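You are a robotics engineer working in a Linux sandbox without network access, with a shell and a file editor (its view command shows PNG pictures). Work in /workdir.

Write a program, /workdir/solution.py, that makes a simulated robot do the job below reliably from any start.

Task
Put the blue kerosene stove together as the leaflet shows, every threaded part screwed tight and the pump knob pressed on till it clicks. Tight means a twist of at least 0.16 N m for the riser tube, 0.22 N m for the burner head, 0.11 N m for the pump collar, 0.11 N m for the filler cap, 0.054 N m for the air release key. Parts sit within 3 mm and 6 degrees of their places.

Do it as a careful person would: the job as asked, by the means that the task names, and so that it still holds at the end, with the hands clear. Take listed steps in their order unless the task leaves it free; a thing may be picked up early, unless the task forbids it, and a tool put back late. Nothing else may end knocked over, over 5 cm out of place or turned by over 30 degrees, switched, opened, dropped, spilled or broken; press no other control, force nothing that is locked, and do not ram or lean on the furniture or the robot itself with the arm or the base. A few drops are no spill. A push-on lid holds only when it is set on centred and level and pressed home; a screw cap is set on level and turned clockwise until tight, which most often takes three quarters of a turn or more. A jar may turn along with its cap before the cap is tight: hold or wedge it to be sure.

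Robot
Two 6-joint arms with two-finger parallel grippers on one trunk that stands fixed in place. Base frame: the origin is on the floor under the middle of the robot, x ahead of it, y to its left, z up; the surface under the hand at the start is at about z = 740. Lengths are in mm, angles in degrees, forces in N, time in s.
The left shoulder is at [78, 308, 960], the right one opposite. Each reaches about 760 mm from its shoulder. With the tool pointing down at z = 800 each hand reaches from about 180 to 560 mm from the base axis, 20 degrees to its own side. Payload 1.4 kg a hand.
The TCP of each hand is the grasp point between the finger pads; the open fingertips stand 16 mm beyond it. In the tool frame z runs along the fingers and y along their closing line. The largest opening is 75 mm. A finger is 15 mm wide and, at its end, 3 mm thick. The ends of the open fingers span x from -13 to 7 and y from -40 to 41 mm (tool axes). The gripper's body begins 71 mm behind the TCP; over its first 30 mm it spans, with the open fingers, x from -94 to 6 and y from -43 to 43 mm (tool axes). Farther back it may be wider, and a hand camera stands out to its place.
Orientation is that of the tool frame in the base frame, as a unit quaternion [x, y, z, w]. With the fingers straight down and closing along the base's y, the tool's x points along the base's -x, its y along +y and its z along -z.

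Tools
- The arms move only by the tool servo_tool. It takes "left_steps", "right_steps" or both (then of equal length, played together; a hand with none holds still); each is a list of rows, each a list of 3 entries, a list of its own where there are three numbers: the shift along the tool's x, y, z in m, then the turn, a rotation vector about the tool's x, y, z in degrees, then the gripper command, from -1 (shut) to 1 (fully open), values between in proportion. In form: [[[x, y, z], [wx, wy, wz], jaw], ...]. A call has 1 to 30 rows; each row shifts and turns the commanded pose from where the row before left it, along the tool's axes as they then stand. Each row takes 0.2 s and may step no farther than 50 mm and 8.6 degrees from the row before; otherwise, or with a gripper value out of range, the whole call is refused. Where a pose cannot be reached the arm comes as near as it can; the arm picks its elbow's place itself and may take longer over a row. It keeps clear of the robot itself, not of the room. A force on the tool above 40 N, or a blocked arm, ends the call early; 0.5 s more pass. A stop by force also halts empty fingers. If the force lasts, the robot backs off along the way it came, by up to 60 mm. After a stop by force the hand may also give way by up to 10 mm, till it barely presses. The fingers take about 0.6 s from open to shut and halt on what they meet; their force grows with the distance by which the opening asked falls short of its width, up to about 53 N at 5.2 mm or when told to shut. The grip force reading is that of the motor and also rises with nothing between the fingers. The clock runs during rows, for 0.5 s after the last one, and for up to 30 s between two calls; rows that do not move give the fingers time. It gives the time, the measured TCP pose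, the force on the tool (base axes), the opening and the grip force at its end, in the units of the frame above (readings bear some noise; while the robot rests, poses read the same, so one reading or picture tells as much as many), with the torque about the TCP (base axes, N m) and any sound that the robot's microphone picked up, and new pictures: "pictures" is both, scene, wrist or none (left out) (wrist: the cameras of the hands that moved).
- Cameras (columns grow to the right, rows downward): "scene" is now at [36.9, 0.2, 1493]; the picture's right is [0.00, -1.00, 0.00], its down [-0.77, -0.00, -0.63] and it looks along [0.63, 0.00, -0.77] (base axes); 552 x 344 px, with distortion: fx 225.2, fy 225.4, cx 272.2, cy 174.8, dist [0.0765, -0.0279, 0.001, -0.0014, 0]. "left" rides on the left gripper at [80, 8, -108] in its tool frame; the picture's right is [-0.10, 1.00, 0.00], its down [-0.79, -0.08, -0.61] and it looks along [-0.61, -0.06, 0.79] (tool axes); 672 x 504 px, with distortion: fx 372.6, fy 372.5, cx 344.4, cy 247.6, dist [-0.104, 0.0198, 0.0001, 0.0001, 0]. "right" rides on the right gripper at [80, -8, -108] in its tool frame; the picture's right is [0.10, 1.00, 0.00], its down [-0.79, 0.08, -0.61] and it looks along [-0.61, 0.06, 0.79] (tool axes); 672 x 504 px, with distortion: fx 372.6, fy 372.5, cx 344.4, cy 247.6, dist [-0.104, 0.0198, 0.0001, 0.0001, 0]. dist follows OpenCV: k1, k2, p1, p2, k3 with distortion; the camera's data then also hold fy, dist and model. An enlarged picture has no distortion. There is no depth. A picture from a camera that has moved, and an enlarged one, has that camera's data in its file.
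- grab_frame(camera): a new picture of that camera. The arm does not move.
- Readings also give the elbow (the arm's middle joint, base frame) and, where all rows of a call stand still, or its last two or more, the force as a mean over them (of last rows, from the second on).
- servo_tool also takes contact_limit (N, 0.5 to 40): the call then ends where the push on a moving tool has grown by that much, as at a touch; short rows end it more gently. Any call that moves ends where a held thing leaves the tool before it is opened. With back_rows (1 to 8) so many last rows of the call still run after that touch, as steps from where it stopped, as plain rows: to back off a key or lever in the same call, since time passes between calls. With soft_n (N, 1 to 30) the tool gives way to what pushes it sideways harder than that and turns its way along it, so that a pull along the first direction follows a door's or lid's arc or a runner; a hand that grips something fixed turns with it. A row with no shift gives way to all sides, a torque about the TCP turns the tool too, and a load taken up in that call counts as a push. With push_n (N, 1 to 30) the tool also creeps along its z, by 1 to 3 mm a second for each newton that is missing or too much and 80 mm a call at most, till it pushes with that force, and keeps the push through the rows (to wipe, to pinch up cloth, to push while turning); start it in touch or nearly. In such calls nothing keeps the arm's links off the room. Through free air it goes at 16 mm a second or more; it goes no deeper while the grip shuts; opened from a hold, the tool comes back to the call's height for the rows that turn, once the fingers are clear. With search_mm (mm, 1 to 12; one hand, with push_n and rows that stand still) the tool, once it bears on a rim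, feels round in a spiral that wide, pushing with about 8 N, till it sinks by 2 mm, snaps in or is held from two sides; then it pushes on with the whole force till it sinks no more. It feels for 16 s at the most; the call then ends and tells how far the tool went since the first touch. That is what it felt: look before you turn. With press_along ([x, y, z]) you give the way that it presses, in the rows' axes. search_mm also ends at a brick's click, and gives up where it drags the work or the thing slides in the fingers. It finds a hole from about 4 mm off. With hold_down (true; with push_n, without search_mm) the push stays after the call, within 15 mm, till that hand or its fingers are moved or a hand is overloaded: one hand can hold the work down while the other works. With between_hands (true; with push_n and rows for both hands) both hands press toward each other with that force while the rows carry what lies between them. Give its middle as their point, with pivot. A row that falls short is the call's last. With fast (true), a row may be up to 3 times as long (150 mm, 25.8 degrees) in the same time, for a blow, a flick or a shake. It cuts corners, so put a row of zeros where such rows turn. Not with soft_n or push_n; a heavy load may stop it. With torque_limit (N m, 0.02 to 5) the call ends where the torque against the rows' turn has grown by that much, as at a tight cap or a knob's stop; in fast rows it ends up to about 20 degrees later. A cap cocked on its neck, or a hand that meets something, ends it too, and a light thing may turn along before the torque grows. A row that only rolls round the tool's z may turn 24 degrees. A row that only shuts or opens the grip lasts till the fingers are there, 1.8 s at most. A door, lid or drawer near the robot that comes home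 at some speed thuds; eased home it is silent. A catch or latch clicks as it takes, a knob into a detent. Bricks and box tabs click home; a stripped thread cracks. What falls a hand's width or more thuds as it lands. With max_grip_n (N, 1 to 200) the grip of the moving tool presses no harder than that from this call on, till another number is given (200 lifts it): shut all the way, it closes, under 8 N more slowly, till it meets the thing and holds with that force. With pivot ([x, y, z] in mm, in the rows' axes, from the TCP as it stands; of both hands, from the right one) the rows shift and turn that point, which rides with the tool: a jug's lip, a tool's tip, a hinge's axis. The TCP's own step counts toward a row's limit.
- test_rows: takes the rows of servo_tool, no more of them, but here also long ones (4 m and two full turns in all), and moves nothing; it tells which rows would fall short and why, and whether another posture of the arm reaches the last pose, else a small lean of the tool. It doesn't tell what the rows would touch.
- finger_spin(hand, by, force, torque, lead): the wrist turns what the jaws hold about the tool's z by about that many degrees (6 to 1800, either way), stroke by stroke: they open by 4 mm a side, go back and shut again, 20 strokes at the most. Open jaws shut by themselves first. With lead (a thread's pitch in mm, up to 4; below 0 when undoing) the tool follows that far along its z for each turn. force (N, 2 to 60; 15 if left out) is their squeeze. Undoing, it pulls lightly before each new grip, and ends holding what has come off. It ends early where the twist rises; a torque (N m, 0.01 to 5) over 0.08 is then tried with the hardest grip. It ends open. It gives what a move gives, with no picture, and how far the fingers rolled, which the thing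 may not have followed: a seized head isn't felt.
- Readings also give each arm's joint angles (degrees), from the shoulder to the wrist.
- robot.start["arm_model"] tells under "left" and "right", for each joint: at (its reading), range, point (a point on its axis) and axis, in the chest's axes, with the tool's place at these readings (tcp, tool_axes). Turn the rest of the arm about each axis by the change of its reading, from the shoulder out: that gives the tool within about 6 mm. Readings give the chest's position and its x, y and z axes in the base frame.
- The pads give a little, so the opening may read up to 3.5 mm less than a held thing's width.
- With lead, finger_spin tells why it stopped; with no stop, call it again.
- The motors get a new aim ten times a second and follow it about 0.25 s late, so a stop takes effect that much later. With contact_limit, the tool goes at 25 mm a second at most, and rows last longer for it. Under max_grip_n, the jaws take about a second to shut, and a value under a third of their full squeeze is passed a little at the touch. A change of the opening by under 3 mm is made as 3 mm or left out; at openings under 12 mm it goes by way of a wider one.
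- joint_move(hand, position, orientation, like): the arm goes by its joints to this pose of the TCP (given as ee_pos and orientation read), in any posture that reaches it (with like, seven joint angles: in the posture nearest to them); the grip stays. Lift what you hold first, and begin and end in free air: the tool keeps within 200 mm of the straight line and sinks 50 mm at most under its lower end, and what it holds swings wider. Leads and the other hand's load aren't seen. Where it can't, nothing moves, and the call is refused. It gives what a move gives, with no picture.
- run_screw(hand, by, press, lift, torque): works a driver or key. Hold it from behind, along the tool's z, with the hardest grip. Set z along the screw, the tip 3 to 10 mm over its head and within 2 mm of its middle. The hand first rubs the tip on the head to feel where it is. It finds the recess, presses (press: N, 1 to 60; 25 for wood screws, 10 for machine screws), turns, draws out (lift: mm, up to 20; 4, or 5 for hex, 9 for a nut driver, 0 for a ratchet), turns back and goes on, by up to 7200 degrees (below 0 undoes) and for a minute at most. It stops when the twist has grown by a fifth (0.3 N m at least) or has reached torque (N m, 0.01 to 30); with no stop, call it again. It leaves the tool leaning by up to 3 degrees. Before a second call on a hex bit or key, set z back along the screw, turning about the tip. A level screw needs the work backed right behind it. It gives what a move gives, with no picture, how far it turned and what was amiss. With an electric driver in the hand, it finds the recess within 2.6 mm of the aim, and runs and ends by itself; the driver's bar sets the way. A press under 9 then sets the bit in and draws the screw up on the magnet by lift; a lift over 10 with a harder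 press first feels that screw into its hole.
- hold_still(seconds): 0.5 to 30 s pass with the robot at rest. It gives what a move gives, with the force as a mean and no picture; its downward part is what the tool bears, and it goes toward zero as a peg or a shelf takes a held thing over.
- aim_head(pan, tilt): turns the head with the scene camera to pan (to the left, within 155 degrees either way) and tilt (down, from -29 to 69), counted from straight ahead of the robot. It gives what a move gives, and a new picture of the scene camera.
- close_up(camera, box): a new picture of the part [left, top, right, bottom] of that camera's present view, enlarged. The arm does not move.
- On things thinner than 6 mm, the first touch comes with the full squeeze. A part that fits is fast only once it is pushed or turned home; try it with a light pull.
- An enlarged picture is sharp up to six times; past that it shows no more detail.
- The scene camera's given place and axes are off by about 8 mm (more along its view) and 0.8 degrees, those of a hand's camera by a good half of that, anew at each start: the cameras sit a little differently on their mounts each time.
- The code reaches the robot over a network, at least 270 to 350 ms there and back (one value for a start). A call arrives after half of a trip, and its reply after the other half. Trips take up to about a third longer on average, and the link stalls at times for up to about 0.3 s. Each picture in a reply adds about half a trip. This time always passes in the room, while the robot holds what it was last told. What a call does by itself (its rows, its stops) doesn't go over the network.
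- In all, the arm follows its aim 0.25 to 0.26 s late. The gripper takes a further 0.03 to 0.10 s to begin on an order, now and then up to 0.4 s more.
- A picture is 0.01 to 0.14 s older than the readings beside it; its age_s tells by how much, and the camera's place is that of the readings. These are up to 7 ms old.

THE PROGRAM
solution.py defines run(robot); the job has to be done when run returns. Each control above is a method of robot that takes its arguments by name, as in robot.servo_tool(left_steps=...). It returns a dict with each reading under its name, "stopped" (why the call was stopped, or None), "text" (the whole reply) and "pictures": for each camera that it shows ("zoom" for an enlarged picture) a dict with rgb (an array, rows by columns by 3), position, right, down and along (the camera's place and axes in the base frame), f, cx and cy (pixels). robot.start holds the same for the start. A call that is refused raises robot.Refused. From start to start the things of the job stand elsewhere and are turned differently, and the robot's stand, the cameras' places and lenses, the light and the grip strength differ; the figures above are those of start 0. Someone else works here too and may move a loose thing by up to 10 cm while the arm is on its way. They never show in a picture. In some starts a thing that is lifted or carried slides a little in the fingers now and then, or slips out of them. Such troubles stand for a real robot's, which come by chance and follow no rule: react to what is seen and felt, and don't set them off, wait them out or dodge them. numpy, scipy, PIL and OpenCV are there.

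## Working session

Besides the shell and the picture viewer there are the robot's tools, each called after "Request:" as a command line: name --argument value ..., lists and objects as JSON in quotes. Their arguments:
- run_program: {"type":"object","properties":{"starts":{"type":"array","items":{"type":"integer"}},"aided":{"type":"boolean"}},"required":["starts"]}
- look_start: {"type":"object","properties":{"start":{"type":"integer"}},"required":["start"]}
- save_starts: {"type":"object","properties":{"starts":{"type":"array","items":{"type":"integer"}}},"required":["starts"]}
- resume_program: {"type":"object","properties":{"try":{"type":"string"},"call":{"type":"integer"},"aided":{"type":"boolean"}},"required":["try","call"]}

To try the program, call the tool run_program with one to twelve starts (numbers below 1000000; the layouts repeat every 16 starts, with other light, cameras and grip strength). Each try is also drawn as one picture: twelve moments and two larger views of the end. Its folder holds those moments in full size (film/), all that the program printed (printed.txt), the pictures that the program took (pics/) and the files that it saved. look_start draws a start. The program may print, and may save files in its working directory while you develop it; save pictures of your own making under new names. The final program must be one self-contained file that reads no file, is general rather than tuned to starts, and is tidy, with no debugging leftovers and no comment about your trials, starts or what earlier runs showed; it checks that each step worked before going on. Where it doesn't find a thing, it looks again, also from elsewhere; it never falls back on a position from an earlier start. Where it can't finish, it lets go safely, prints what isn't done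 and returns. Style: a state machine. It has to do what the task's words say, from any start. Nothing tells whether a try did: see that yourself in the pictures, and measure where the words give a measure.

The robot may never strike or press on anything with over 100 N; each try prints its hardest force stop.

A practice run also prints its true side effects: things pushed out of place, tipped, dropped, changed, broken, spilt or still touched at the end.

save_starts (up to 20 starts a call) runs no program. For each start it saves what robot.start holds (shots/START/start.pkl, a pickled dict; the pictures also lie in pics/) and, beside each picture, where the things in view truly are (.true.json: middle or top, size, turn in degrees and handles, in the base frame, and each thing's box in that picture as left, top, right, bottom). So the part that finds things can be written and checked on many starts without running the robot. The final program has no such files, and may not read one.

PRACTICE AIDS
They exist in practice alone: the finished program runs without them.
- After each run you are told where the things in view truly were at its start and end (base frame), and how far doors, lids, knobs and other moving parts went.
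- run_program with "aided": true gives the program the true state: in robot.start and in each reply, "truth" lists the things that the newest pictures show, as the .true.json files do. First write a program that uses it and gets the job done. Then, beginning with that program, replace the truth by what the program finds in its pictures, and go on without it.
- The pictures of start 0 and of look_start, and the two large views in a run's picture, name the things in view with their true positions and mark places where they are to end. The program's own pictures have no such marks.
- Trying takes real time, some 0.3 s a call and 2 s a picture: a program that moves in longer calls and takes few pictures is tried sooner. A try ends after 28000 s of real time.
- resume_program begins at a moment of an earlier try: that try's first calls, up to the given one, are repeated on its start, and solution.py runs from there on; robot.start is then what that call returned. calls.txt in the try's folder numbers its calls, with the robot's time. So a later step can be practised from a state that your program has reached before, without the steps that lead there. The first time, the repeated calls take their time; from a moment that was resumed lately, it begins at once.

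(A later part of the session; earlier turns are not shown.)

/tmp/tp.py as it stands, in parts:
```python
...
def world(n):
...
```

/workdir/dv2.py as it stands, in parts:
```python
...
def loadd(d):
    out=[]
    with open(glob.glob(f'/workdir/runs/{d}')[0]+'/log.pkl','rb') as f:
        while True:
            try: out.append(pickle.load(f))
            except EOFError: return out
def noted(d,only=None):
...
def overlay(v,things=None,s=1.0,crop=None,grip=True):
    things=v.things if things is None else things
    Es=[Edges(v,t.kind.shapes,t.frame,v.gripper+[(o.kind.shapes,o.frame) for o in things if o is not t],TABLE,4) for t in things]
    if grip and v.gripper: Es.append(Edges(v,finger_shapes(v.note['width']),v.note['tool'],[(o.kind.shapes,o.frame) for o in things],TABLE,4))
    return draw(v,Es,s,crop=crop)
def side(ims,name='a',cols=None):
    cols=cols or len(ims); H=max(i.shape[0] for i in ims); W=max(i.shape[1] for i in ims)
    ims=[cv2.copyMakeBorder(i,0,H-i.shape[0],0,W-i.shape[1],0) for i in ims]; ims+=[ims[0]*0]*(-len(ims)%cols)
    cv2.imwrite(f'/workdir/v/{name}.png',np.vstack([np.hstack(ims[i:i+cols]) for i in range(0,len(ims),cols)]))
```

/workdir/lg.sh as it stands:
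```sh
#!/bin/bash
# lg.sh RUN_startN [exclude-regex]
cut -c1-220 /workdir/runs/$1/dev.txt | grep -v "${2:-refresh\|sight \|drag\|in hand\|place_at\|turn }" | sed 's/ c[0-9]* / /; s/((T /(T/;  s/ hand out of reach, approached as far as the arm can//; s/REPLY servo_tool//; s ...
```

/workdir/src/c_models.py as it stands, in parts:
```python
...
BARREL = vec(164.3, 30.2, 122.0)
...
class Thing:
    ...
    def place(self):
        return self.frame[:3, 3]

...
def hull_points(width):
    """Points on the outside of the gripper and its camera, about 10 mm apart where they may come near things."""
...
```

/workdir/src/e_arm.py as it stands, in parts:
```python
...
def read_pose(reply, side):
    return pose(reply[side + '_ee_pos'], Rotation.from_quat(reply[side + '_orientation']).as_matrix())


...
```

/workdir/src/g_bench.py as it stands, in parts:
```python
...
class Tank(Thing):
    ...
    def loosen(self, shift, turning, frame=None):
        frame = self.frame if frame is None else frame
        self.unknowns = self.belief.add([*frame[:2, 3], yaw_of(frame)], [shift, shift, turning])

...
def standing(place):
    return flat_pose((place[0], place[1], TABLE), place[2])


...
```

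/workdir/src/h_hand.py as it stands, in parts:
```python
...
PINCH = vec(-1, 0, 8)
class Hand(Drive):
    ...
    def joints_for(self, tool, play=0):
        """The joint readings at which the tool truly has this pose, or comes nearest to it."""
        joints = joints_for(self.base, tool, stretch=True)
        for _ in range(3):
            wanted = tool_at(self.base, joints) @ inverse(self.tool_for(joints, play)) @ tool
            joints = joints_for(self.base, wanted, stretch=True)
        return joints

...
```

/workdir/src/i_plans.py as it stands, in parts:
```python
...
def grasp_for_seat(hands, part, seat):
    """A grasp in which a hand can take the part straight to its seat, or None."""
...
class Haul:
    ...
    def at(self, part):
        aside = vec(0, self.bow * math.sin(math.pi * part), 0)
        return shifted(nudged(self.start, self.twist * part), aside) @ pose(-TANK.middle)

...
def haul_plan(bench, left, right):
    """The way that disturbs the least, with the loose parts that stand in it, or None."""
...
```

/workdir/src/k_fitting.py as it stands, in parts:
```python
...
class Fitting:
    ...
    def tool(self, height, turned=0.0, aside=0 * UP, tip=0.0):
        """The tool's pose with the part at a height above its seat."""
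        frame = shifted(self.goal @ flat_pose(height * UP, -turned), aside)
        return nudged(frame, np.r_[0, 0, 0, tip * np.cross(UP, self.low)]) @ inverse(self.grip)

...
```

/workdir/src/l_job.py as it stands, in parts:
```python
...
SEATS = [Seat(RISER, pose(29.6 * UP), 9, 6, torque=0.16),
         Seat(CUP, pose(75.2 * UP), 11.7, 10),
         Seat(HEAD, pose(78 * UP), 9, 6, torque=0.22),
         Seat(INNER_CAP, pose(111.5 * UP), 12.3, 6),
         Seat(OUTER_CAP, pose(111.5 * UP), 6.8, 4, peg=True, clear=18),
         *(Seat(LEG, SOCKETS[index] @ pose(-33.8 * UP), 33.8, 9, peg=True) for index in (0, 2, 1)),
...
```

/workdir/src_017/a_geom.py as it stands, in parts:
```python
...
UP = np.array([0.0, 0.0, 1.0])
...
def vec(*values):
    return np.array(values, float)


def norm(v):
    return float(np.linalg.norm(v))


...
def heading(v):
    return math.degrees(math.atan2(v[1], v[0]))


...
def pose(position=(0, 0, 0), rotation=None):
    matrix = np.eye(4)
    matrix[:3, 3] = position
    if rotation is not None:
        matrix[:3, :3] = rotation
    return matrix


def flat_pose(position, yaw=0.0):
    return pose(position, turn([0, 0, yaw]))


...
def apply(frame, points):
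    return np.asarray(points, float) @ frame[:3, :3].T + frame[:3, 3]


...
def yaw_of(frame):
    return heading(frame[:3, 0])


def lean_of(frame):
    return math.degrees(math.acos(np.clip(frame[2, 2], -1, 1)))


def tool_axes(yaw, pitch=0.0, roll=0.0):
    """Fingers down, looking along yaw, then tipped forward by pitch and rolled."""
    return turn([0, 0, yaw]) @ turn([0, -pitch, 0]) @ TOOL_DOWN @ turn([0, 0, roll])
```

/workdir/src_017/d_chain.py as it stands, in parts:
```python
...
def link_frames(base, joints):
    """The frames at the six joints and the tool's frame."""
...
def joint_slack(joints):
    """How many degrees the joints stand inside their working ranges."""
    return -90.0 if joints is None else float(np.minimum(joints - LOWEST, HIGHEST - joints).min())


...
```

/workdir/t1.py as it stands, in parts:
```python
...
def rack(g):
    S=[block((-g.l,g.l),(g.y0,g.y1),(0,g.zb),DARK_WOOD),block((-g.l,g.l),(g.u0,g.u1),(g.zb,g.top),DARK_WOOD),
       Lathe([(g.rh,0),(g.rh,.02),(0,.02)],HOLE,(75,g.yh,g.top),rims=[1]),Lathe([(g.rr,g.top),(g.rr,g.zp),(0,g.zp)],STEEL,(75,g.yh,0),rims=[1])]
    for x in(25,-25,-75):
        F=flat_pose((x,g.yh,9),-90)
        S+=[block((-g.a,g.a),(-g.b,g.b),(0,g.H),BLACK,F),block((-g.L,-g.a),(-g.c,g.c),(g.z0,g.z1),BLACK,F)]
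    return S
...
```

```bash
cd /workdir && cat > /tmp/a.py <<'E'
import sys; sys.path[:0]=['/workdir','/workdir/src']
from dv2 import *
A=noted('018_start311',[18,19]);B=noted('018_start319',[17,18]);C=noted('018_start305',[20,21])
side([overlay(v,s=.85) for v in (A[18],B[17],C[20],A[19],B[18],C[21])],cols=3)
E
python3 /tmp/a.py;  ./lg.sh 018_start305 "refresh\|STATE\|fingers \[" | cut -c1-170 | sed -n '32,60p'
```

```text
168s p21 haul [332 40.0] 0 1 ()
174s p22 sight tank 5 [.83 -2.8 1.3 0 -.31 -.09] .96 360
177s p22 place_at ([-.94 -.16 -2.7])
182s p22  {'right': 'row 16 (row 16: the arm would meet the other arm; short by 24 mm and 2 degrees)'}
182s p22 anchor refused it found no way there; nothing moved
182s p23 sight tank 5 [-.64 -1.9 -4.6 -.10 .24 -.13] .90 290
185s p23  {'right': 'row 1 (row 1: the arm would meet the other arm; short by 11 mm and 1 degrees)'}
185s p23 anchor refused it found no way there; nothing moved
186s p23  {'right': 'row 1 (row 1: the arm would meet the other arm; short by 32 mm and 1 degrees)'}
186s p23 anchor refused it found no way there; nothing moved
188s p23  {'right': 'row 1 (row 1: the arm would meet the other arm; short by 31 mm and 1 degrees)'}
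188s p23 anchor refused it found no way there; nothing moved
189s p23  {'right': 'row 1 (row 1: the arm would meet the other arm; short by 32 mm and 1 degrees)'}
192s p23  {'right': 'row 1 (row 1: the arm would meet the other arm; short by 32 mm and 1 degrees)'}
192s p23 anchor refused it found no way there; nothing moved
192s p23 place_at ([26.3 29.9 -41.4] [26.1 29.8 -41.6] [25.9 29.7 -41.6] [25.3 29.3 -42.8] [25.3 29.3 -42.7])
195s p23 tank grips (14.9 0)
195s p23 SETBACK Trouble('the fingers stand at 0 mm instead of 22')
205s p23 haul [332 40.0] 0 1 ()
211s p24 sight tank 5 [-1.2 -1.1 .58 -.12 .03 -.15] .95 372
215s p24 place_at ([-1.2 1.2 -1.9])
219s p24  {'stopped': 'stopped in row 17 (left hand): the arm was blocked (arm near the other arm); the commanded pose is now the measured one', 'right hand out of reach,
220s p25 sight tank 5 [-2.8 4 .13 .09 -.14 .66] .88 203
226s p25  {'right': 'row 1 (row 1: the arm would meet the other arm; short by 21 mm and 3 degrees)'}
228s p25  {'right': 'row 1 (row 1: the arm would meet the other arm; short by 15 mm and 1 degrees)'}
230s p25  {'right': 'row 1 (row 1: the arm would meet the other arm; short by 11 mm and 1 degrees)'}
233s p25  {'right': 'row 1 (row 1: the arm would meet the other arm; short by 14 mm and 1 degrees)'}
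234s p25 place_at ([5.7 24.3 -11.6] [4.6 25.9 -13.6] [5.5 26 -12.5] [4.7 25.7 -13.9] [5.4 25.9 -13.1])
236s p25 tank grips (14.9 0)
```

View /workdir/v/a.png

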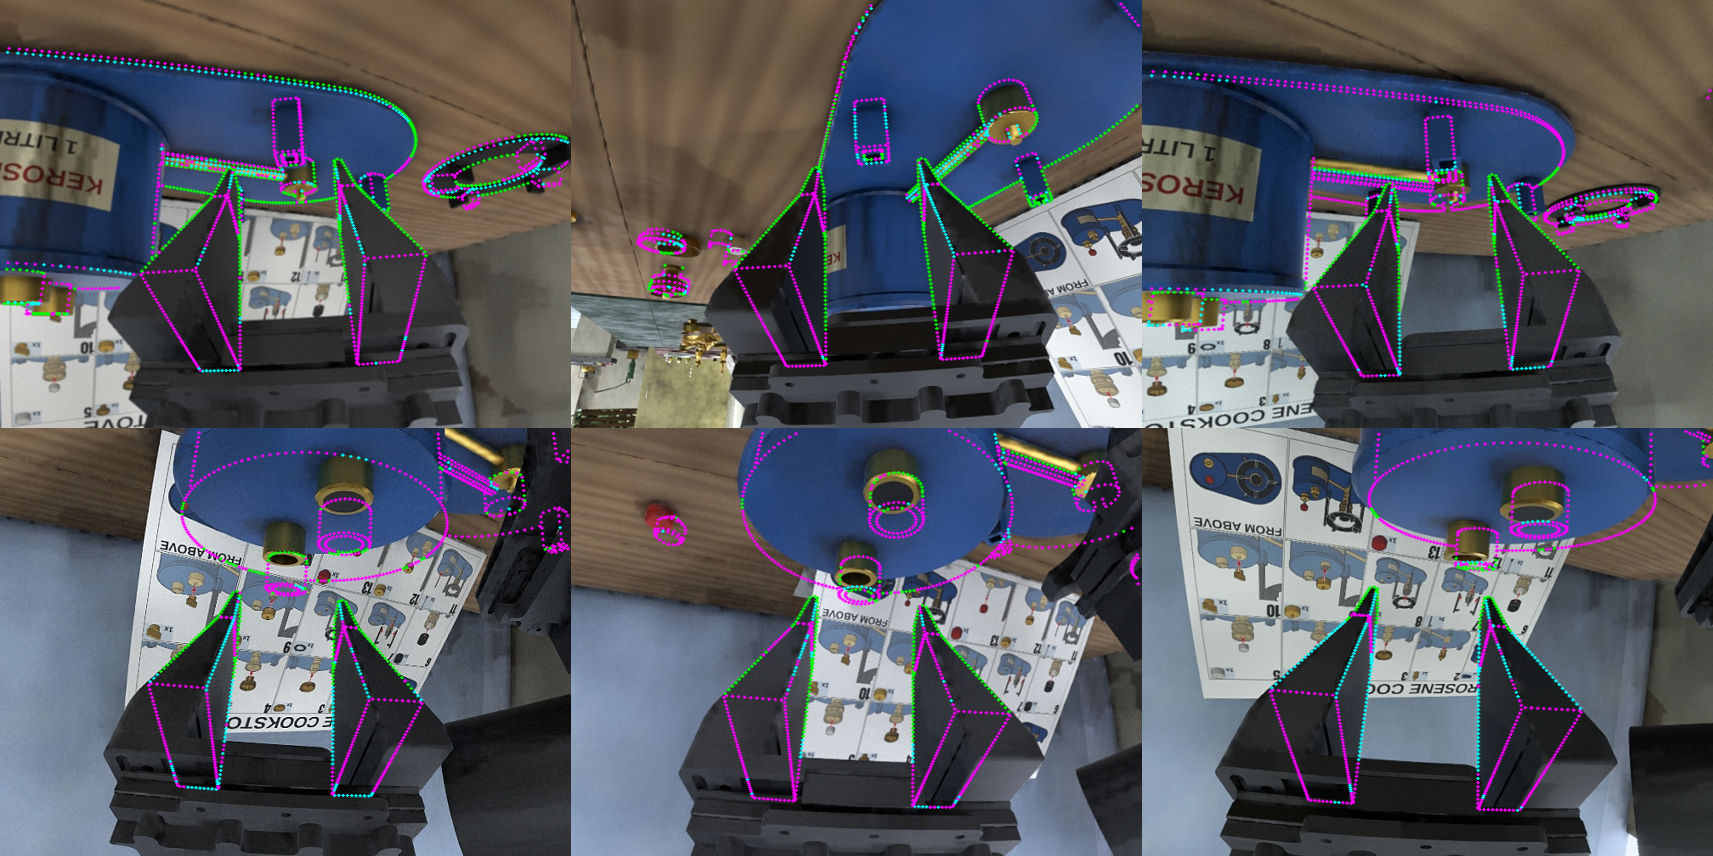

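```bash
cd /workdir && cat /tmp/tp.py; cat src/d_chain.py; cp /tmp/tp.py tp.py
```

```text
import sys; sys.path[:0]=['/workdir','/workdir/src']
from i_plans import *
import pickle,json,glob,time
KINDS={k.name:k for k in list(globals().values()) if isinstance(k,Kind)}
class R: pass
def world(n):
    r=R(); r.start=pickle.load(open(f'/workdir/shots/{n}/start.pkl','rb'))
    tr={}
    for f in glob.glob(f'/workdir/shots/{n}/pics/*.true.json'):
        for t in json.load(open(f))['things']: tr[t['name']]=t
    b=Bench(r); L=Hand(r,'left',b); Rr=Hand(r,'right',b)
    t=tr['stove tank']; b.tank=Tank(b.belief,standing([*(vec(*t['centre'])-68.3*toward(t['yaw']))[:2],t['yaw']]))
    t=tr['stove leg rack']; b.rack=Thing(RACK,flat_pose(vec(*t['centre'][:2],740)-12.4*toward(t['yaw']+90),t['yaw']))
    b.legs=[Thing(LEG,l,b.rack) for l in RACK_LEGS]; b.parts[PLUNGER]=Thing(PLUNGER,RACK_PLUNGER,b.rack)
    for k in LOOSE_KINDS:
        if k.name in tr: t=tr[k.name]; b.parts[k]=Thing(k,flat_pose((*t['centre'][:2],740),t['yaw']))
    return b,L,Rr
if __name__=='__main__':
  for n in range(16):
    b,L,Rr=world(n); t=time.time(); p=haul_plan(b,L,Rr)
    if not p: print(n,'NONE',b.tank.place,b.rack.place); continue
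    h,way=p; e=h.at(1)
    print(n,len(b.parts),b.tank.place[:2],e[:2,3],round(yaw_of(e)),h.bow,round(h.gap_to(b.rack)),[p.kind.name[-6:] for p in way],[(round(yaw_of(g@pose(rotation=TOOL_DOWN))),round(180-lean_of(g))) for g in h.grips.values()],round(time.time()-t,1))
from c_search import *


# ---------------------------------------------------------------------------
# Kinematics. Joints: swivel, shoulder, elbow, wrist pitch, wrist yaw, roll
# ---------------------------------------------------------------------------

SHOULDER, UPPER_ARM, FOREARM, WRIST, HAND = vec(20, 0, 0), vec(0, 0, 264), vec(245, 0, 60), 74.0, vec(44, 0, 166.3)
LOWEST, HIGHEST = vec(-140, -80, 24, -84, -84, -114), vec(140, 112, 168, 84, 84, 114)


def link_frames(base, joints):
    """The frames at the six joints and the tool's frame."""
    swivel, shoulder, elbow, pitch, yaw, roll = joints
    frames = [flat_pose(base, swivel)]
    for offset, rotation in ((SHOULDER, turn([0, shoulder, 0])), (UPPER_ARM, turn([0, elbow - 90, 0])),
                             (FOREARM, turn([0, pitch - 90, 0])), (-UP * WRIST, turn([yaw, 0, 0])),
                             (0 * UP, TOOL_DOWN @ turn([0, 0, roll])), (HAND, None)):
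        frames.append(frames[-1] @ pose(offset, rotation))
    return frames


def tool_at(base, joints):
    return link_frames(base, joints)[-1]


def joints_for(base, tool, stretch=False):
    """The joints that give this tool pose, or None where it lies beyond the stretched arm."""
    wrist = apply(tool, -HAND) - base
    swivel = heading(wrist)
    axes = turn([0, 0, -swivel]) @ tool[:3, :3] @ TOOL_DOWN
    tilt = math.atan2(axes[0, 2], axes[2, 2])
    yaw = -math.degrees(math.asin(np.clip(axes[1, 2], -1, 1)))
    roll = -math.degrees(math.atan2(axes[1, 0], axes[1, 1]))
    out, up = math.hypot(*wrist[:2]) + WRIST * math.sin(tilt) - SHOULDER[0], wrist[2] + WRIST * math.cos(tilt)
    upper, fore = norm(UPPER_ARM), norm(FOREARM)
    cosine = (out * out + up * up - upper ** 2 - fore ** 2) / (2 * upper * fore)
    if abs(cosine) > 1 and not stretch:
        return None
    bend = math.acos(np.clip(cosine, -1, 1))
    shoulder = math.degrees(math.atan2(out, up) - math.atan2(fore * math.sin(bend), upper + fore * math.cos(bend)))
    elbow = math.degrees(bend + math.atan2(FOREARM[2], FOREARM[0]))
    return vec(swivel, shoulder, elbow, math.degrees(tilt) + 180 - shoulder - elbow, yaw, roll)


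def joint_slack(joints):
    """How many degrees the joints stand inside their working ranges."""
    return -90.0 if joints is None else float(np.minimum(joints - LOWEST, HIGHEST - joints).min())


def joint_twists(base, joints, point):
    """Per joint, the motion of a point on the tool (mm per radian) and the joint's axis."""
    frames = link_frames(base, joints)
    axes = np.array([frame[:3, column] for frame, column in zip(frames, (2, 1, 1, 1, 0, 2))])
    return np.cross(axes, point - np.array([frame[:3, 3] for frame in frames[:6]])), axes
```

```bash
cd /workdir && cat > /tmp/a.py <<'E'
import sys; sys.path[:0]=['/workdir','/workdir/src']
from tp import *
from dv2 import *
def cloud(hand,tool,w=45):
    return apply(tool,hull_points(w))
def seg(hand,tool):
    F=link_frames(hand.base,joints_for(hand.base,tool,True)); return [f[:3,3] for f in F]
def gap(L,a,Rr,b):
    A,B=cloud(L,a),cloud(Rr,b); d=np.linalg.norm(A[:,None]-B,axis=2); i,j=np.unravel_index(d.argmin(),d.shape)
    return round(d.min()),hull_points(45)[i].round(),hull_points(45)[j].round(), round(norm(seg(L,a)[4]-seg(Rr,b)[4]))
for n in range(16):
    b,L,Rr=world(n); p=haul_plan(b,L,Rr)
    h,way=p; e=h.at(1)
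    g=[gap(L,h.tool(L,h.grips[L],q),Rr,h.tool(Rr,h.grips[Rr],q)@pose(-d*UP)) for q,d in ((0,45),(0,0),(h.share/2,0),(h.share,0))]
    print(n,b.tank.place[:2].round(),round(yaw_of(b.tank.frame)),e[:2,3].round(),round(yaw_of(e)),h.bow,h.share,len(way),[(round(180-lean_of(g))) for g in h.grips.values()],[x[0] for x in g],g[1][1:],Rr.joints_for(h.tool(Rr,h.grips[Rr],0)).round())
for n,k,r in loadd('018_start305'):
    if r.get('call') and 160<r.get('time_s',0)<196 and 'left_ee_pos' in r and n=='servo_tool':
        print(r['time_s'],gap(L,read_pose(r,'left'),Rr,read_pose(r,'right')),r['left_elbow'],r['right_elbow'])
E
python3 /tmp/a.py
```

```text
0 [526. 105.] -97 [332.  40.] -92 18 1 0 [0, 35] [66, 60, 60, 60] (array([ -44.,  -44., -175.]), array([-80.,  52., -60.]), 198) [27. 39. 83. 22.  0. -0.]
1 [625. 114.] -81 [355.  18.] -105 0 1 3 [25, 55] [36, 35, 48, 49] (array([   7.,  -44., -175.]), array([   7.,   44., -140.]), 143) [22. 60. 58.  7.  0. -0.]
2 [582. 126.] -84 [332.  40.] -92 36 1 1 [15, 45] [49, 55, 54, 55] (array([   7.,  -44., -175.]), array([   7.,   44., -110.]), 165) [25. 55. 61. 20.  0. -0.]
3 [542. 105.] -92 [332.  40.] -92 0 1 1 [0, 35] [62, 61, 61, 61] (array([   7.,  -44., -140.]), array([ -7.,  52., -60.]), 193) [25. 46. 72. 27. -0.  0.]
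4 [519.  58.] -96 [332.  40.] -92 0 1 0 [0, 35] [62, 61, 61, 61] (array([   7.,  -44., -140.]), array([ -7.,  52., -60.]), 193) [22. 34. 92. 19.  0.  0.]
5 [550.  66.] -99 [332.  40.] -92 18 1 1 [0, 35] [64, 62, 62, 62] (array([ -44.,  -44., -175.]), array([-80.,  52., -60.]), 196) [22. 39. 83. 22.  0. -0.]
6 [576. 157.] -97 [332.  40.] -92 -36 1 4 [0, 35] [68, 60, 60, 60] (array([ -44.,  -44., -175.]), array([-80.,  52., -60.]), 200) [29. 57. 51. 37.  0. -0.]
7 [652. 107.] -89 [332.  40.] -92 -36 1 2 [35, 55] [49, 53, 55, 56] (array([ -44.,  -44., -110.]), array([  7.,  52., -60.]), 150) [21. 59. 58.  7.  0. -0.]
8 [547. 106.] -85 [332.  40.] -92 0 1 1 [0, 35] [55, 56, 56, 56] (array([   7.,  -44., -140.]), array([  7.,  52., -60.]), 186) [25. 52. 60. 32. -0.  0.]
9 [515. 102.] -91 [332.  40.] -92 36 1 1 [0, 35] [62, 61, 61, 61] (array([   7.,  -44., -140.]), array([ -7.,  52., -60.]), 193) [26. 40. 82. 23. -0.  0.]
10 [641. 103.] -87 [332.  40.] -92 36 1 0 [35, 45] [47, 49, 51, 54] (array([ -44.,  -44., -175.]), array([   7.,   44., -140.]), 155) [21. 70. 31. 34. -0. -0.]
11 [645. 121.] -93 [332.  40.] -92 0 1 2 [25, 45] [58, 60, 60, 60] (array([ -44.,  -44., -110.]), array([ -7.,  52., -60.]), 167) [23. 66. 40. 29. -0.  0.]
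12 [613. 122.] -93 [332.  40.] -92 36 1 0 [15, 45] [59, 61, 60, 60] (array([ -44.,  -44., -140.]), array([-36.,  52., -60.]), 177) [24. 55. 60. 20. -0.  0.]
13 [582. 103.] -95 [338.  36.] -102 36 1 1 [15, 35] [61, 62, 62, 61] (array([ -44.,  -44., -140.]), array([-22.,  52., -60.]), 176) [24. 53. 59. 33. -0.  0.]
14 [610. 115.] -91 [332.  40.] -92 -18 1 3 [15, 45] [56, 60, 58, 59] (array([   7.,  -44., -110.]), array([  7.,  52., -60.]), 173) [23. 55. 60. 20. -0.  0.]
15 [601.  13.] -85 [332.  40.] -92 -18 0.45 1 [25, 35] [58, 50, 50, 50] (array([-94.,   0., -85.]), array([  7.,  52., -60.]), 189) [15. 59. 48. 38. -0.  0.]
162.8 (48, array([ -44.,  -44., -175.]), array([  7.,  52., -60.]), 183) [290.8, 164.0, 1048.9] [249.0, -228.0, 1150.9]
166.4 (48, array([ -44.,  -44., -175.]), array([  7.,  52., -60.]), 184) [290.8, 164.0, 1048.9] [249.0, -228.0, 1150.9]
167.5 (48, array([ -44.,  -44., -175.]), array([  7.,  52., -60.]), 184) [290.8, 164.0, 1048.9] [249.0, -228.0, 1150.9]
172.2 (473, array([   7.,  -44., -175.]), array([  7.,  52., -60.]), 613) [292.0, 163.9, 1049.0] [63.1, -303.0, 1224.1]
173.9 (440, array([  98.,  -24., -125.]), array([  7.,  52., -60.]), 579) [277.9, 157.2, 1068.1] [63.1, -303.0, 1224.1]
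177.2 (470, array([   7.,  -44., -175.]), array([  7.,  52., -60.]), 610) [291.3, 164.0, 1050.0] [63.1, -303.0, 1224.1]
181.6 (50, array([ -44.,  -44., -175.]), array([  7.,  52., -60.]), 187) [291.3, 164.0, 1050.0] [265.8, -220.1, 1131.0]
184.7 (51, array([ -44.,  -44., -175.]), array([  7.,  52., -60.]), 186) [290.9, 163.9, 1049.1] [269.1, -220.0, 1128.0]
186.2 (52, array([ -44.,  -44., -175.]), array([  7.,  52., -60.]), 186) [290.9, 163.9, 1049.1] [269.1, -220.0, 1128.0]
187.7 (52, array([ -44.,  -44., -175.]), array([  7.,  52., -60.]), 187) [290.9, 163.9, 1049.1] [269.1, -220.0, 1128.0]
189.2 (52, array([ -44.,  -44., -175.]), array([  7.,  52., -60.]), 187) [292.0, 164.0, 1048.9] [269.1, -220.0, 1128.0]
191.5 (51, array([ -44.,  -44., -175.]), array([  7.,  52., -60.]), 187) [292.0, 164.0, 1048.9] [269.1, -219.0, 1126.9]
193.6 (52, array([ -44.,  -44., -175.]), array([  7.,  52., -60.]), 187) [292.0, 164.0, 1048.9] [269.1, -219.0, 1126.9]
```

```bash
cd /workdir && cat > /tmp/a.py <<'E'
import sys; sys.path[:0]=['/workdir','/workdir/src']
from tp import *
from dv2 import *
def gap(a,b):
    A,B=apply(a,hull_points(45)),apply(b,hull_points(45)); d=np.linalg.norm(A[:,None]-B,axis=2); i,j=np.unravel_index(d.argmin(),d.shape)
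    w=[apply(t,vec(-44,0,-166)) for t in (a,b)]
    return round(d.min()),hull_points(45)[i].round().tolist(),hull_points(45)[j].round().tolist(), round(norm(w[0]-w[1]))
for d in sorted(glob.glob('runs/01[78]_*')):
    G=[(gap(read_pose(r,'left'),read_pose(r,'right')),r['time_s'],'other arm' in r['text']) for n,k,r in loadd(d[5:]) if 'left_ee_pos' in r and n=='servo_tool' and r['time_s']<330]
    print(d[5:],int(d[-3:])%16,min(G),sum(g[2] for g in G))
for n in (1,7,10,11,15):
    b,L,Rr=world(n); h,way=haul_plan(b,L,Rr)
    natural = heading(apply(b.tank.frame, BARREL) - Rr.base) - yaw_of(b.tank.frame)
    a=h.tool(L,h.grips[L],0)
    for yaw in (-15,0,15,30,45):
        print(n,yaw,[(p,gap(a,t)[0],gap(a,t@pose(-45*UP))[0],round(min(joint_slack(Rr.joints_for(h.at(q)@g)) for q in (0,.5*h.share,h.share)))) for p in (35,45,55) for g in [flat_pose(BARREL-7*UP,natural+yaw)@pose(rotation=tool_axes(0,p))@pose(-PINCH)] for t in [h.at(0)@g]])
E
python3 /tmp/a.py
```

```text
017_start208 0 ((61, [-44.0, -44.0, -175.0], [-80.0, 52.0, -60.0], 192), 91.9, False) 0
017_start210 2 ((52, [7.0, -44.0, -140.0], [7.0, 52.0, -60.0], 185), 121.7, False) 0
017_start211 3 ((46, [7.0, -52.0, -60.0], [7.0, 52.0, -60.0], 171), 121.1, False) 1
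017_start212 4 ((38, [7.0, -52.0, -60.0], [7.0, 52.0, -60.0], 166), 101.4, False) 0
017_start213 5 ((31, [-94.0, 0.0, -140.0], [-22.0, 52.0, -60.0], 159), 118.1, True) 3
017_start215 7 ((18, [-94.0, -26.0, -60.0], [7.0, 52.0, -60.0], 157), 151.4, False) 4
017_start216 8 ((43, [7.0, -44.0, -140.0], [7.0, 52.0, -60.0], 189), 137.0, False) 1
017_start217 9 ((51, [7.0, -52.0, -60.0], [7.0, 52.0, -60.0], 179), 143.2, False) 0
017_start218 10 ((17, [-94.0, 0.0, -140.0], [-22.0, 52.0, -60.0], 154), 100.9, False) 9
017_start220 12 ((54, [-44.0, -44.0, -110.0], [-94.0, 52.0, -60.0], 198), 117.2, False) 0
017_start221 13 ((23, [-94.0, 0.0, -140.0], [-7.0, 52.0, -60.0], 154), 120.3, True) 16
017_start223 15 ((26, [-94.0, 0.0, -110.0], [7.0, 52.0, -60.0], 155), 114.7, True) 4
018_start304 0 ((62, [-44.0, -44.0, -175.0], [-80.0, 52.0, -60.0], 194), 84.0, False) 0
018_start305 1 ((48, [-44.0, -44.0, -175.0], [7.0, 52.0, -60.0], 183), 162.8, True) 12
018_start306 2 ((52, [7.0, -44.0, -140.0], [7.0, 52.0, -60.0], 185), 101.9, False) 1
018_start307 3 ((42, [7.0, -52.0, -60.0], [7.0, 52.0, -60.0], 171), 128.5, False) 0
018_start308 4 ((36, [7.0, -52.0, -60.0], [7.0, 52.0, -60.0], 162), 97.3, False) 0
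018_start309 5 ((54, [-94.0, -44.0, -175.0], [-94.0, 52.0, -60.0], 178), 104.3, False) 1
018_start311 7 ((50, [-44.0, -44.0, -175.0], [7.0, 52.0, -60.0], 188), 123.9, False) 0
018_start312 8 ((44, [7.0, -52.0, -60.0], [7.0, 52.0, -60.0], 176), 123.8, False) 0
018_start313 9 ((47, [7.0, -52.0, -60.0], [7.0, 52.0, -60.0], 179), 153.7, False) 0
018_start314 10 ((39, [-44.0, -44.0, -140.0], [7.0, 52.0, -60.0], 159), 94.0, False) 5
018_start317 13 ((47, [7.0, -44.0, -175.0], [7.0, 52.0, -60.0], 192), 98.2, False) 0
018_start319 15 ((56, [-94.0, -44.0, -140.0], [7.0, 52.0, -60.0], 205), 97.9, False) 0
1 -15 [(35, 25, 19, -10), (45, 21, 24, -10), (55, 20, 15, 23)]
1 0 [(35, 50, 46, -10), (45, 47, 45, -10), (55, 35, 36, 13)]
1 15 [(35, 62, 60, -10), (45, 62, 61, -10), (55, 62, 61, 8)]
1 30 [(35, 60, 66, -10), (45, 63, 72, -10), (55, 64, 78, 6)]
1 45 [(35, 55, 67, -10), (45, 60, 82, -10), (55, 71, 95, -10)]
7 -15 [(35, 27, 24, -10), (45, 30, 29, -10), (55, 25, 23, 17)]
7 0 [(35, 58, 56, -10), (45, 53, 50, -4), (55, 53, 49, 12)]
7 15 [(35, 64, 67, -10), (45, 65, 66, -10), (55, 64, 67, 11)]
7 30 [(35, 65, 73, -10), (45, 67, 76, -10), (55, 70, 82, 13)]
7 45 [(35, 61, 76, -10), (45, 67, 84, -10), (55, 75, 97, -10)]
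10 -15 [(35, 23, 19, -10), (45, 27, 23, -3), (55, 21, 17, 18)]
10 0 [(35, 57, 54, -10), (45, 49, 47, 7), (55, 51, 45, 13)]
10 15 [(35, 63, 65, -10), (45, 65, 65, -3), (55, 64, 65, 11)]
10 30 [(35, 66, 73, -10), (45, 66, 75, -10), (55, 69, 80, 13)]
10 45 [(35, 62, 76, -10), (45, 67, 83, -10), (55, 75, 95, -10)]
11 -15 [(35, 47, 44, -10), (45, 44, 42, 10), (55, 31, 30, 15)]
11 0 [(35, 60, 58, -10), (45, 60, 58, 16), (55, 60, 56, 11)]
11 15 [(35, 60, 65, -10), (45, 63, 70, 10), (55, 64, 75, 11)]
11 30 [(35, 55, 67, -10), (45, 60, 80, -10), (55, 69, 93, 15)]
11 45 [(35, 52, 72, -10), (45, 64, 92, -10), (55, 79, 108, -10)]
15 -15 [(35, 24, 43, 21), (45, 19, 37, 45), (55, 21, 22, 46)]
15 0 [(35, 50, 58, 24), (45, 43, 46, 48), (55, 36, 36, 42)]
15 15 [(35, 58, 70, 21), (45, 52, 65, 45), (55, 48, 61, 43)]
15 30 [(35, 68, 81, 10), (45, 65, 82, 38), (55, 63, 80, 47)]
15 45 [(35, 70, 87, -10), (45, 72, 89, 21), (55, 74, 91, 39)]
```

```bash
cd /workdir && for s in 304 314 306; do echo "--- $s"; ./lg.sh 018_start$s "xxx" | grep "drag\|haul\|other arm\| tank \[\|tank grips" | cut -c1-170 ; done
```

```text
--- 304
56s p15 haul [332 40.0] 18 1 ()
79s p17 tank grips (14.8 22.4)
81s p17 drag .05 ([-.03 .07 1.5] [-.27 -.12 5.5]) ([.00 0 2.0] [.00 0 2.0]) (T [526.3 104.8] -97 0)
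82s p17 drag .15 ([-1.00 0 2.0] [-2.2 -.66 7.0]) ([-9.4 -.16 1.4] [-9.4 -1.2 .85]) (T [516 108.0] -95 2)
84s p17 drag .22 ([-2.9 -.33 2.8] [-6.5 -2.3 10.3]) ([-18.8 -1.4 1.5] [-20.7 -6.2 -1.6]) (T [491 103.0] -95 0)
86s p17 drag .39 ([-3.7 -.43 3.3] [-8.7 -3.1 12.2]) ([-7 -.25 1.3] [-10.2 -3.6 .65]) (T [453 98.0] -95 0)
88s p17 drag .59 ([-3.8 -.29 3.9] [-9.4 -3.5 13.7]) ([-1.3 .50 1.9] [-5.3 -2 1.4]) (T [406.6 83.2] -93 0)
89s p17 drag .79 ([-3.5 .15 4.6] [-9.3 -3.6 14.0]) ([2.3 1.8 1.6] [-2 -1.2 1.5]) (T [364.6 63.2] -93 0)
91s p17 drag .99 ([-2.9 .64 5.1] [-9.4 -3.5 14.0]) ([3.8 1.9 .75] [-.19 .79 1.6]) (T [323.6 39.2] -93 1)
92s p17 drag 1 ([-2.5 .76 4.9] [-9.2 -3.6 14.0]) ([3.7 .01 -.64] [1.8 -.09 1.0]) (T [321.4 39.3] -92 1)
132s p23 tank [330 42.7] -92.3 (T [321.4 40.3] -92 0)
--- 314
55s p15 haul [332 40.0] 36 1 ()
78s p16  {'right': 'row 16 (row 16: the arm would meet the other arm; short by 39 mm and 4 degrees)'}
85s p17 tank grips (15.2 21.6)
87s p17 drag .03 ([-.20 .04 1.4] [-.33 -.14 5.3]) ([.00 0 2.0] [0 0 2.0]) (T [641.4 103.2] -87 0)
89s p17 drag .10 ([-2 .28 2.8] [-3.3 -.91 6.5]) ([-8.7 1.9 2.5] [-10 1.2 -2.6]) (T [628.8 105.3] -89 0)
90s p17 drag .18 ([-4.9 .21 5.1] [-6.8 -1.7 8.1]) ([-15.1 -1.1 2.9] [-11.8 2.8 -2.3]) (T [602.2 109.3] -91 0)
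92s p17 drag .29 ([-6.9 .20 7.0] [-7.9 -1.7 8.5]) ([-10 -.24 3.3] [-5.5 3.5 -2.0]) (T [569 115.3] -90 0)
94s p17 drag .40 ([-8.7 -.01 9.0] [-9.7 -2.4 9.9]) ([-9.4 -2 4.0] [-8.6 -.44 -1.8]) (T [531.8 121.3] -89 0)
96s p17 drag .50 ([-9.9 -.71 10.6] [-9.5 -3.2 12.3]) ([-5.2 -6.4 4.3] [-9.2 -6.8 -2.2]) (T [493.4 120.2] -87 0)
98s p17 drag .60 ([-9.9 -1.2 11.6] [-9.2 -3.9 14.0]) ([.27 -5.4 3.6] [-8.3 -8.8 -2.8]) (T [461.6 112.3] -88 0)
99s p17 drag .71 ([-9.8 -1.7 12.0] [-9 -4.3 14.0]) ([3.5 -5 2.2] [-7.5 -7 -3.1]) (T [428.6 99.3] -88 0)
101s p17 drag .82 ([-9.6 -2 12.1] [-8.9 -4.5 14.0]) ([3.1 -3.8 1.2] [-7.6 -5.4 -2.9]) (T [394.6 83.3] -88 0)
103s p17 drag .93 ([-9.3 -2.4 12.0] [-8.8 -4.7 14.0]) ([3.1 -3.8 .56] [-7.8 -5.6 -2.7]) (T [360.8 63.3] -89 0)
104s p17 drag 1 ([-8.9 -2.5 11.7] [-8.9 -4.6 14.0]) ([4 -1.8 -.39] [-7.4 -3.5 -2.4]) (T [339.8 53.3] -89 0)
109s p17  {'left': 'row 1 (row 1: the arm would meet the other arm; short by 16 mm and 1 degrees)'}
111s p17  {'left': 'row 1 (row 1: the arm would meet the other arm; short by 40 mm and 2 degrees)'}
116s p17  {'left': 'row 2 (row 2: the arm would meet the other arm; short by 24 mm and 0 degrees)'}
119s p17  {'right': 'row 1 (row 1: the arm would meet the other arm; short by 34 mm and 20 degrees)', 'the left forearm leant on something, up t
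151s p23 tank [332.5 40.7] -90.6 (T [339.8 53.3] -89 0)
--- 306
62s p15 haul [338 36.0] 36 1 (riser tube)
85s p16 haul [338 36.0] 36 1 ()
108s p18 tank grips (14.9 21.6)
110s p18 drag .03 ([-.13 .05 1.4] [-.30 -.14 5.4]) ([.00 0 2.0] [0 0 2.0]) (T [581.9 125.9] -84 0)
112s p18 drag .10 ([-1.2 .22 2.4] [-2.8 -1.1 6.9]) ([-8.6 1.5 1.5] [-9.4 -1.3 -.33]) (T [576.2 124.1] -86 2)
114s p18 drag .16 ([-3.6 .49 4.3] [-6.4 -2.1 8.8]) ([-18.5 2.5 1.6] [-15.3 .92 -3.1]) (T [554.6 126.3] -88 0)
116s p18 drag .27 ([-4.9 .51 5.3] [-8.6 -2.7 10.3]) ([-10.6 .64 1.2] [-8.1 .45 .41]) (T [526.2 126.3] -91 0)
118s p18 drag .39 ([-5.8 .58 6.1] [-9.6 -2.9 11.2]) ([-7.7 1 1.0] [-4.5 1.3 1.1]) (T [490.4 127.3] -92 0)
120s p18 drag .53 ([-6.3 .37 6.6] [-9.4 -3.3 12.8]) ([-3.8 -1.4 .75] [-3.5 -3.2 1.7]) (T [450.6 119.2] -93 0)
121s p18 drag .66 ([-6.2 .20 6.5] [-9.2 -3.8 14.0]) ([1.2 -1.6 .26] [-.86 -4.8 2.1]) (T [415.1 102.9] -96 0)
123s p18 drag .79 ([-5.8 .01 6.1] [-9 -4.4 14.0]) ([3.5 -1.9 -.58] [1.7 -4.5 2.5]) (T [381.5 81.6] -98 0)
125s p18 drag .93 ([-5.5 -.20 5.5] [-8.8 -4.8 14.0]) ([3.4 -1.9 -.98] [1.4 -3.7 3.1]) (T [350.2 53.8] -102 0)
127s p18 drag 1 ([-5.3 -.33 4.9] [-8.7 -5 14.0]) ([1.8 -.70 -1.4] [1.1 -2.2 3.2]) (T [332.4 39.5] -103 0)
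168s p24 tank [335.6 36.4] -103 (T [331.4 39.5] -103 0)
168s p24 haul [332 40.0] 0 1 ()
188s p26 tank grips (14.9 22.7)
189s p26 drag .38 ([.01 .16 1.9] [-.70 -.51 6.6]) ([.00 0 2.0] [.00 0 2.0]) (T [330.4 38.5] -103 0)
191s p26 drag 1 ([.03 .05 2.4] [1.4 .16 4.0]) ([.75 -2 1.5] [9.2 .41 .66]) (T [326 39.0] -101 1)
193s p26 drag 1 ([.40 -.53 2.2] [5.9 2.1 -1.9]) ([4.8 -6.3 .74] [22.5 3.6 .56]) (T [324.9 38.3] -100 1)
195s p26 drag 1 ([.83 -1 2.0] [9.3 3.7 -2.0]) ([5.1 -5.6 .48] [21.5 3.9 .43]) (T [326.5 40.6] -98 0)
197s p26 drag 1 ([1.2 -1.4 1.9] [9.3 3.8 -2.0]) ([3.9 -4 .60] [13.7 1.9 .79]) (T [326.5 40.6] -98 0)
198s p26 drag 1 ([1.5 -1.7 1.8] [9.2 3.8 -2.0]) ([3.7 -4 .53] [13.5 1.8 .74]) (T [326.5 40.6] -98 0)
200s p26 drag 1 ([1.8 -2 1.6] [9.2 3.8 -2.0]) ([3.5 -3.9 .51] [13.4 1.8 .74]) (T [326.5 40.6] -98 0)
202s p26 drag 1 ([2.1 -2.4 1.6] [9.2 3.8 -2.0]) ([3.5 -3.9 .63] [13.1 1.8 .74]) (T [326.5 40.6] -98 0)
204s p26 drag 1 ([2.3 -2.7 1.5] [9.2 3.9 -2.0]) ([3.3 -3.8 .60] [13.1 1.8 .74]) (T [326.5 40.6] -98 0)
206s p26 drag 1 ([2.6 -3 1.5] [9.2 3.9 -2.0]) ([3.1 -3.6 .60] [12.8 1.7 .55]) (T [327.5 40.6] -98 0)
207s p26 drag 1 ([2.8 -3.3 1.4] [9.2 3.9 -2.0]) ([2.8 -3.5 .59] [12.5 1.6 .55]) (T [327.5 40.6] -98 0)
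209s p26 drag 1 ([3.1 -3.6 1.4] [9.2 3.9 -2.0]) ([2.8 -3.3 .55] [12.4 1.6 .55]) (T [327.5 40.6] -98 0)
211s p26 drag 1 ([3.3 -3.9 1.3] [9.2 3.9 -2.0]) ([2.6 -3.2 .54] [12.4 1.7 .55]) (T [326.3 39.8] -97 0)
213s p26 drag 1 ([3.5 -4.1 1.3] [9.2 3.9 -2.0]) ([2.4 -3 .56] [12.3 1.6 .70]) (T [326.3 39.8] -97 0)
214s p26 drag 1 ([3.7 -4.4 1.3] [9.2 3.9 -2.0]) ([2.4 -2.8 .61] [12 1.5 .64]) (T [326.3 39.8] -97 0)
216s p26 drag 1 ([3.8 -4.6 1.3] [9.2 3.9 -2.0]) ([2.2 -2.6 .60] [11.9 1.5 .64]) (T [330.3 40.8] -97 0)
220s p26  {'left': 'row 1 (row 1: the arm would meet the other arm; short by 6 mm and 0 degrees)'}
258s p32 tank [334 40.1] -96.4 (T [330.3 40.8] -97 0)
```

```bash
cd /workdir && grep -h "leant" runs/018_*/dev.txt | cut -c1-400; ./lg.sh 018_start317 "refresh\|sight \|drag\|place_at\|wrist\|STATE\|shove\|lower\|in hand" | cut -c1-150 | head -50 | grep -v "landed\|try\|RESULT"; cat > /tmp/a.py <<'E'
import sys; sys.path[:0]=['/workdir','/workdir/src']
from tp import *
from l_job import *
for n in range(16):
    b,L,Rr=world(n); print(n,b.rack.place[:2].round(),round(yaw_of(b.rack.frame)),end=' | ')
    for yaw in (-85,-92,-103):
        b.tank.loosen(1,1,standing((332,40,yaw)))
        for seat in SEATS[5:8]:
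            o=''
            for leg in b.legs:
                g=grasp_for_seat([L,Rr],leg,seat); o+='-' if not g else ('sc'[g.width>20] if g.pitch==0 else 'SC'[g.width>20])
            print(o,end=' ')
        print('|',end=' ')
    print()
E
python3 /tmp/a.py
```

```text
119s c56 p17 REPLY servo_tool {'right hand out of reach, approached as far as the arm can': 'row 1 (row 1: the arm would meet the other arm; short by 34.0 mm and 20.0 degrees)', 'the left forearm leant on something, up to 5 N': ''}
40s p10 left fingers [.23 -2.4 3.4] .92
54s p13 right fingers [-1.3 -1.1 3.5] .98
60s p15 haul [338 36.0] 18 1 (riser tube)
65s p16 before right riser tube 0 -23.1 [-7.5 1 0 0 0 7.5]
72s p16 shut 24.6 [.29 .37 .46]
83s p16 put riser tube [319.8 -301.4 740.0] (T[422.3 -226.0] 0 57 -45 0))
83s p16 haul [338 36.0] 36 1 ()
108s p18 tank grips (14.8 22.1)
129s p18 tight route -9
165s p24 tank [336 37.0] -100.8 (T [333.9 41.3] -100 0)
165s p24 haul [338 36.0] 0 1 ()
165s p24 tight route -3
184s p26 tank grips (14.8 22.8)
192s p26 tight route -14
227s p32 tank [336 37.6] -100.6 (T [333.9 41.3] -100 0)
227s p32 haul [338 36.0] 0 1 ()
227s p32 tight route -3
247s p34 tank grips (14.8 22.6)
254s p34 tight route -14
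290s p40 tank [336 37.5] -100.6 (T [333.9 41.3] -100 0)
290s p40 haul [338 36.0] 0 1 ()
290s p40 tight route -3
310s p42 tank grips (14.8 22.8)
318s p42 tight route -12
356s p48 tank [336.1 37.4] -100.6 (T [334.9 41.3] -100 0)
356s p48 ===== leg
356s p48 SETBACK Trouble('the leg is out of reach')
367s p48 ===== leg
367s p48 SETBACK Trouble('the leg is out of reach')
372s p48 ===== leg
372s p48 SETBACK Trouble('the leg is out of reach')
378s p48 SKIP leg
378s p48 ===== pump plunger
385s p49 before left pump plunger 28 -68.2 [5.3 8.9 0 0 0 2.8]
395s p49 shut 4.8 [-1 -.17 -.37]
397s p49 tip 8 0 [-.54 .84 0] [-57.5 25.8 82.8 35.8 3.6 -5.3] [-45 45.0]
402s p51 measured [-16.2 -10.2 92.6] 8.9 4.8 (T [172.3 9.2] 150 252 -105 9)
438s p51 ===== pump collar
448s p52 before right pump collar 0 -44 [2.2 .41 0 0 0 0]
455s p52 shut 30.9 [1.1 -1.1 .14]
457s p52 tip 5 0 [-.85 -.53 0] [32.3 19.4 104.2 50.9 -.18 1.4] [-120 90.0]
461s p54 measured [.88 2.3 64.3] 1 30.9 (T [163.7 29.0] 178 194 -10 1)
477s p56 measured [.22 -.19 22.8] .30 30.9 (T [164.5 30.2] 135 151 -10 0)
500s p56  truly in True
0 [400. 331.] -80 | ccc sss sss | ccc sss sss | ccc sss sss | 
1 [412. 297.] -90 | ccc sss sss | ccc sss sss | ccc sss sss | 
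2 [451. 355.] -103 | ccC ssS ssS | ccC ss- ssS | cc- ss- ssS | 
3 [469. 339.] -116 | cCC sSS sSS | cCC s-- sSS | c-- s-- sSS | 
4 [425. 300.] -103 | ccc sss sss | ccc sss sss | ccc sss sss | 
5 [481. 298.] -90 | ccc SSS SSS | ccc ccc SSS | ccc ccc SSS | 
6 [342. 284.] -73 | ccc sss sss | ccc sss sss | ccc sss sss | 
7 [403. 276.] -101 | ccc sss sss | ccc sss sss | ccc sss sss | 
8 [414. 353.] -105 | ccC sss sss | ccC sss sss | ccc sss sss | 
9 [437. 344.] -86 | ccc sss sss | ccc sss sss | ccc sss sss | 
10 [392. 344.] -77 | ccc sss sss | ccc sss sss | ccc sss sss | 
11 [397. 328.] -62 | ccc sss sss | ccc sss sss | ccc sss sss | 
12 [412. 347.] -70 | ccc sss sss | ccc sss sss | ccc sss sss | 
13 [365. 334.] -102 | ccc sss sss | ccc sss sss | ccc sss sss | 
14 [362. 287.] -86 | ccc sss sss | ccc sss sss | ccc sss sss | 
15 [458. 258.] -89 | ccc sss sss | ccc sss sss | ccc sss sss | 
```

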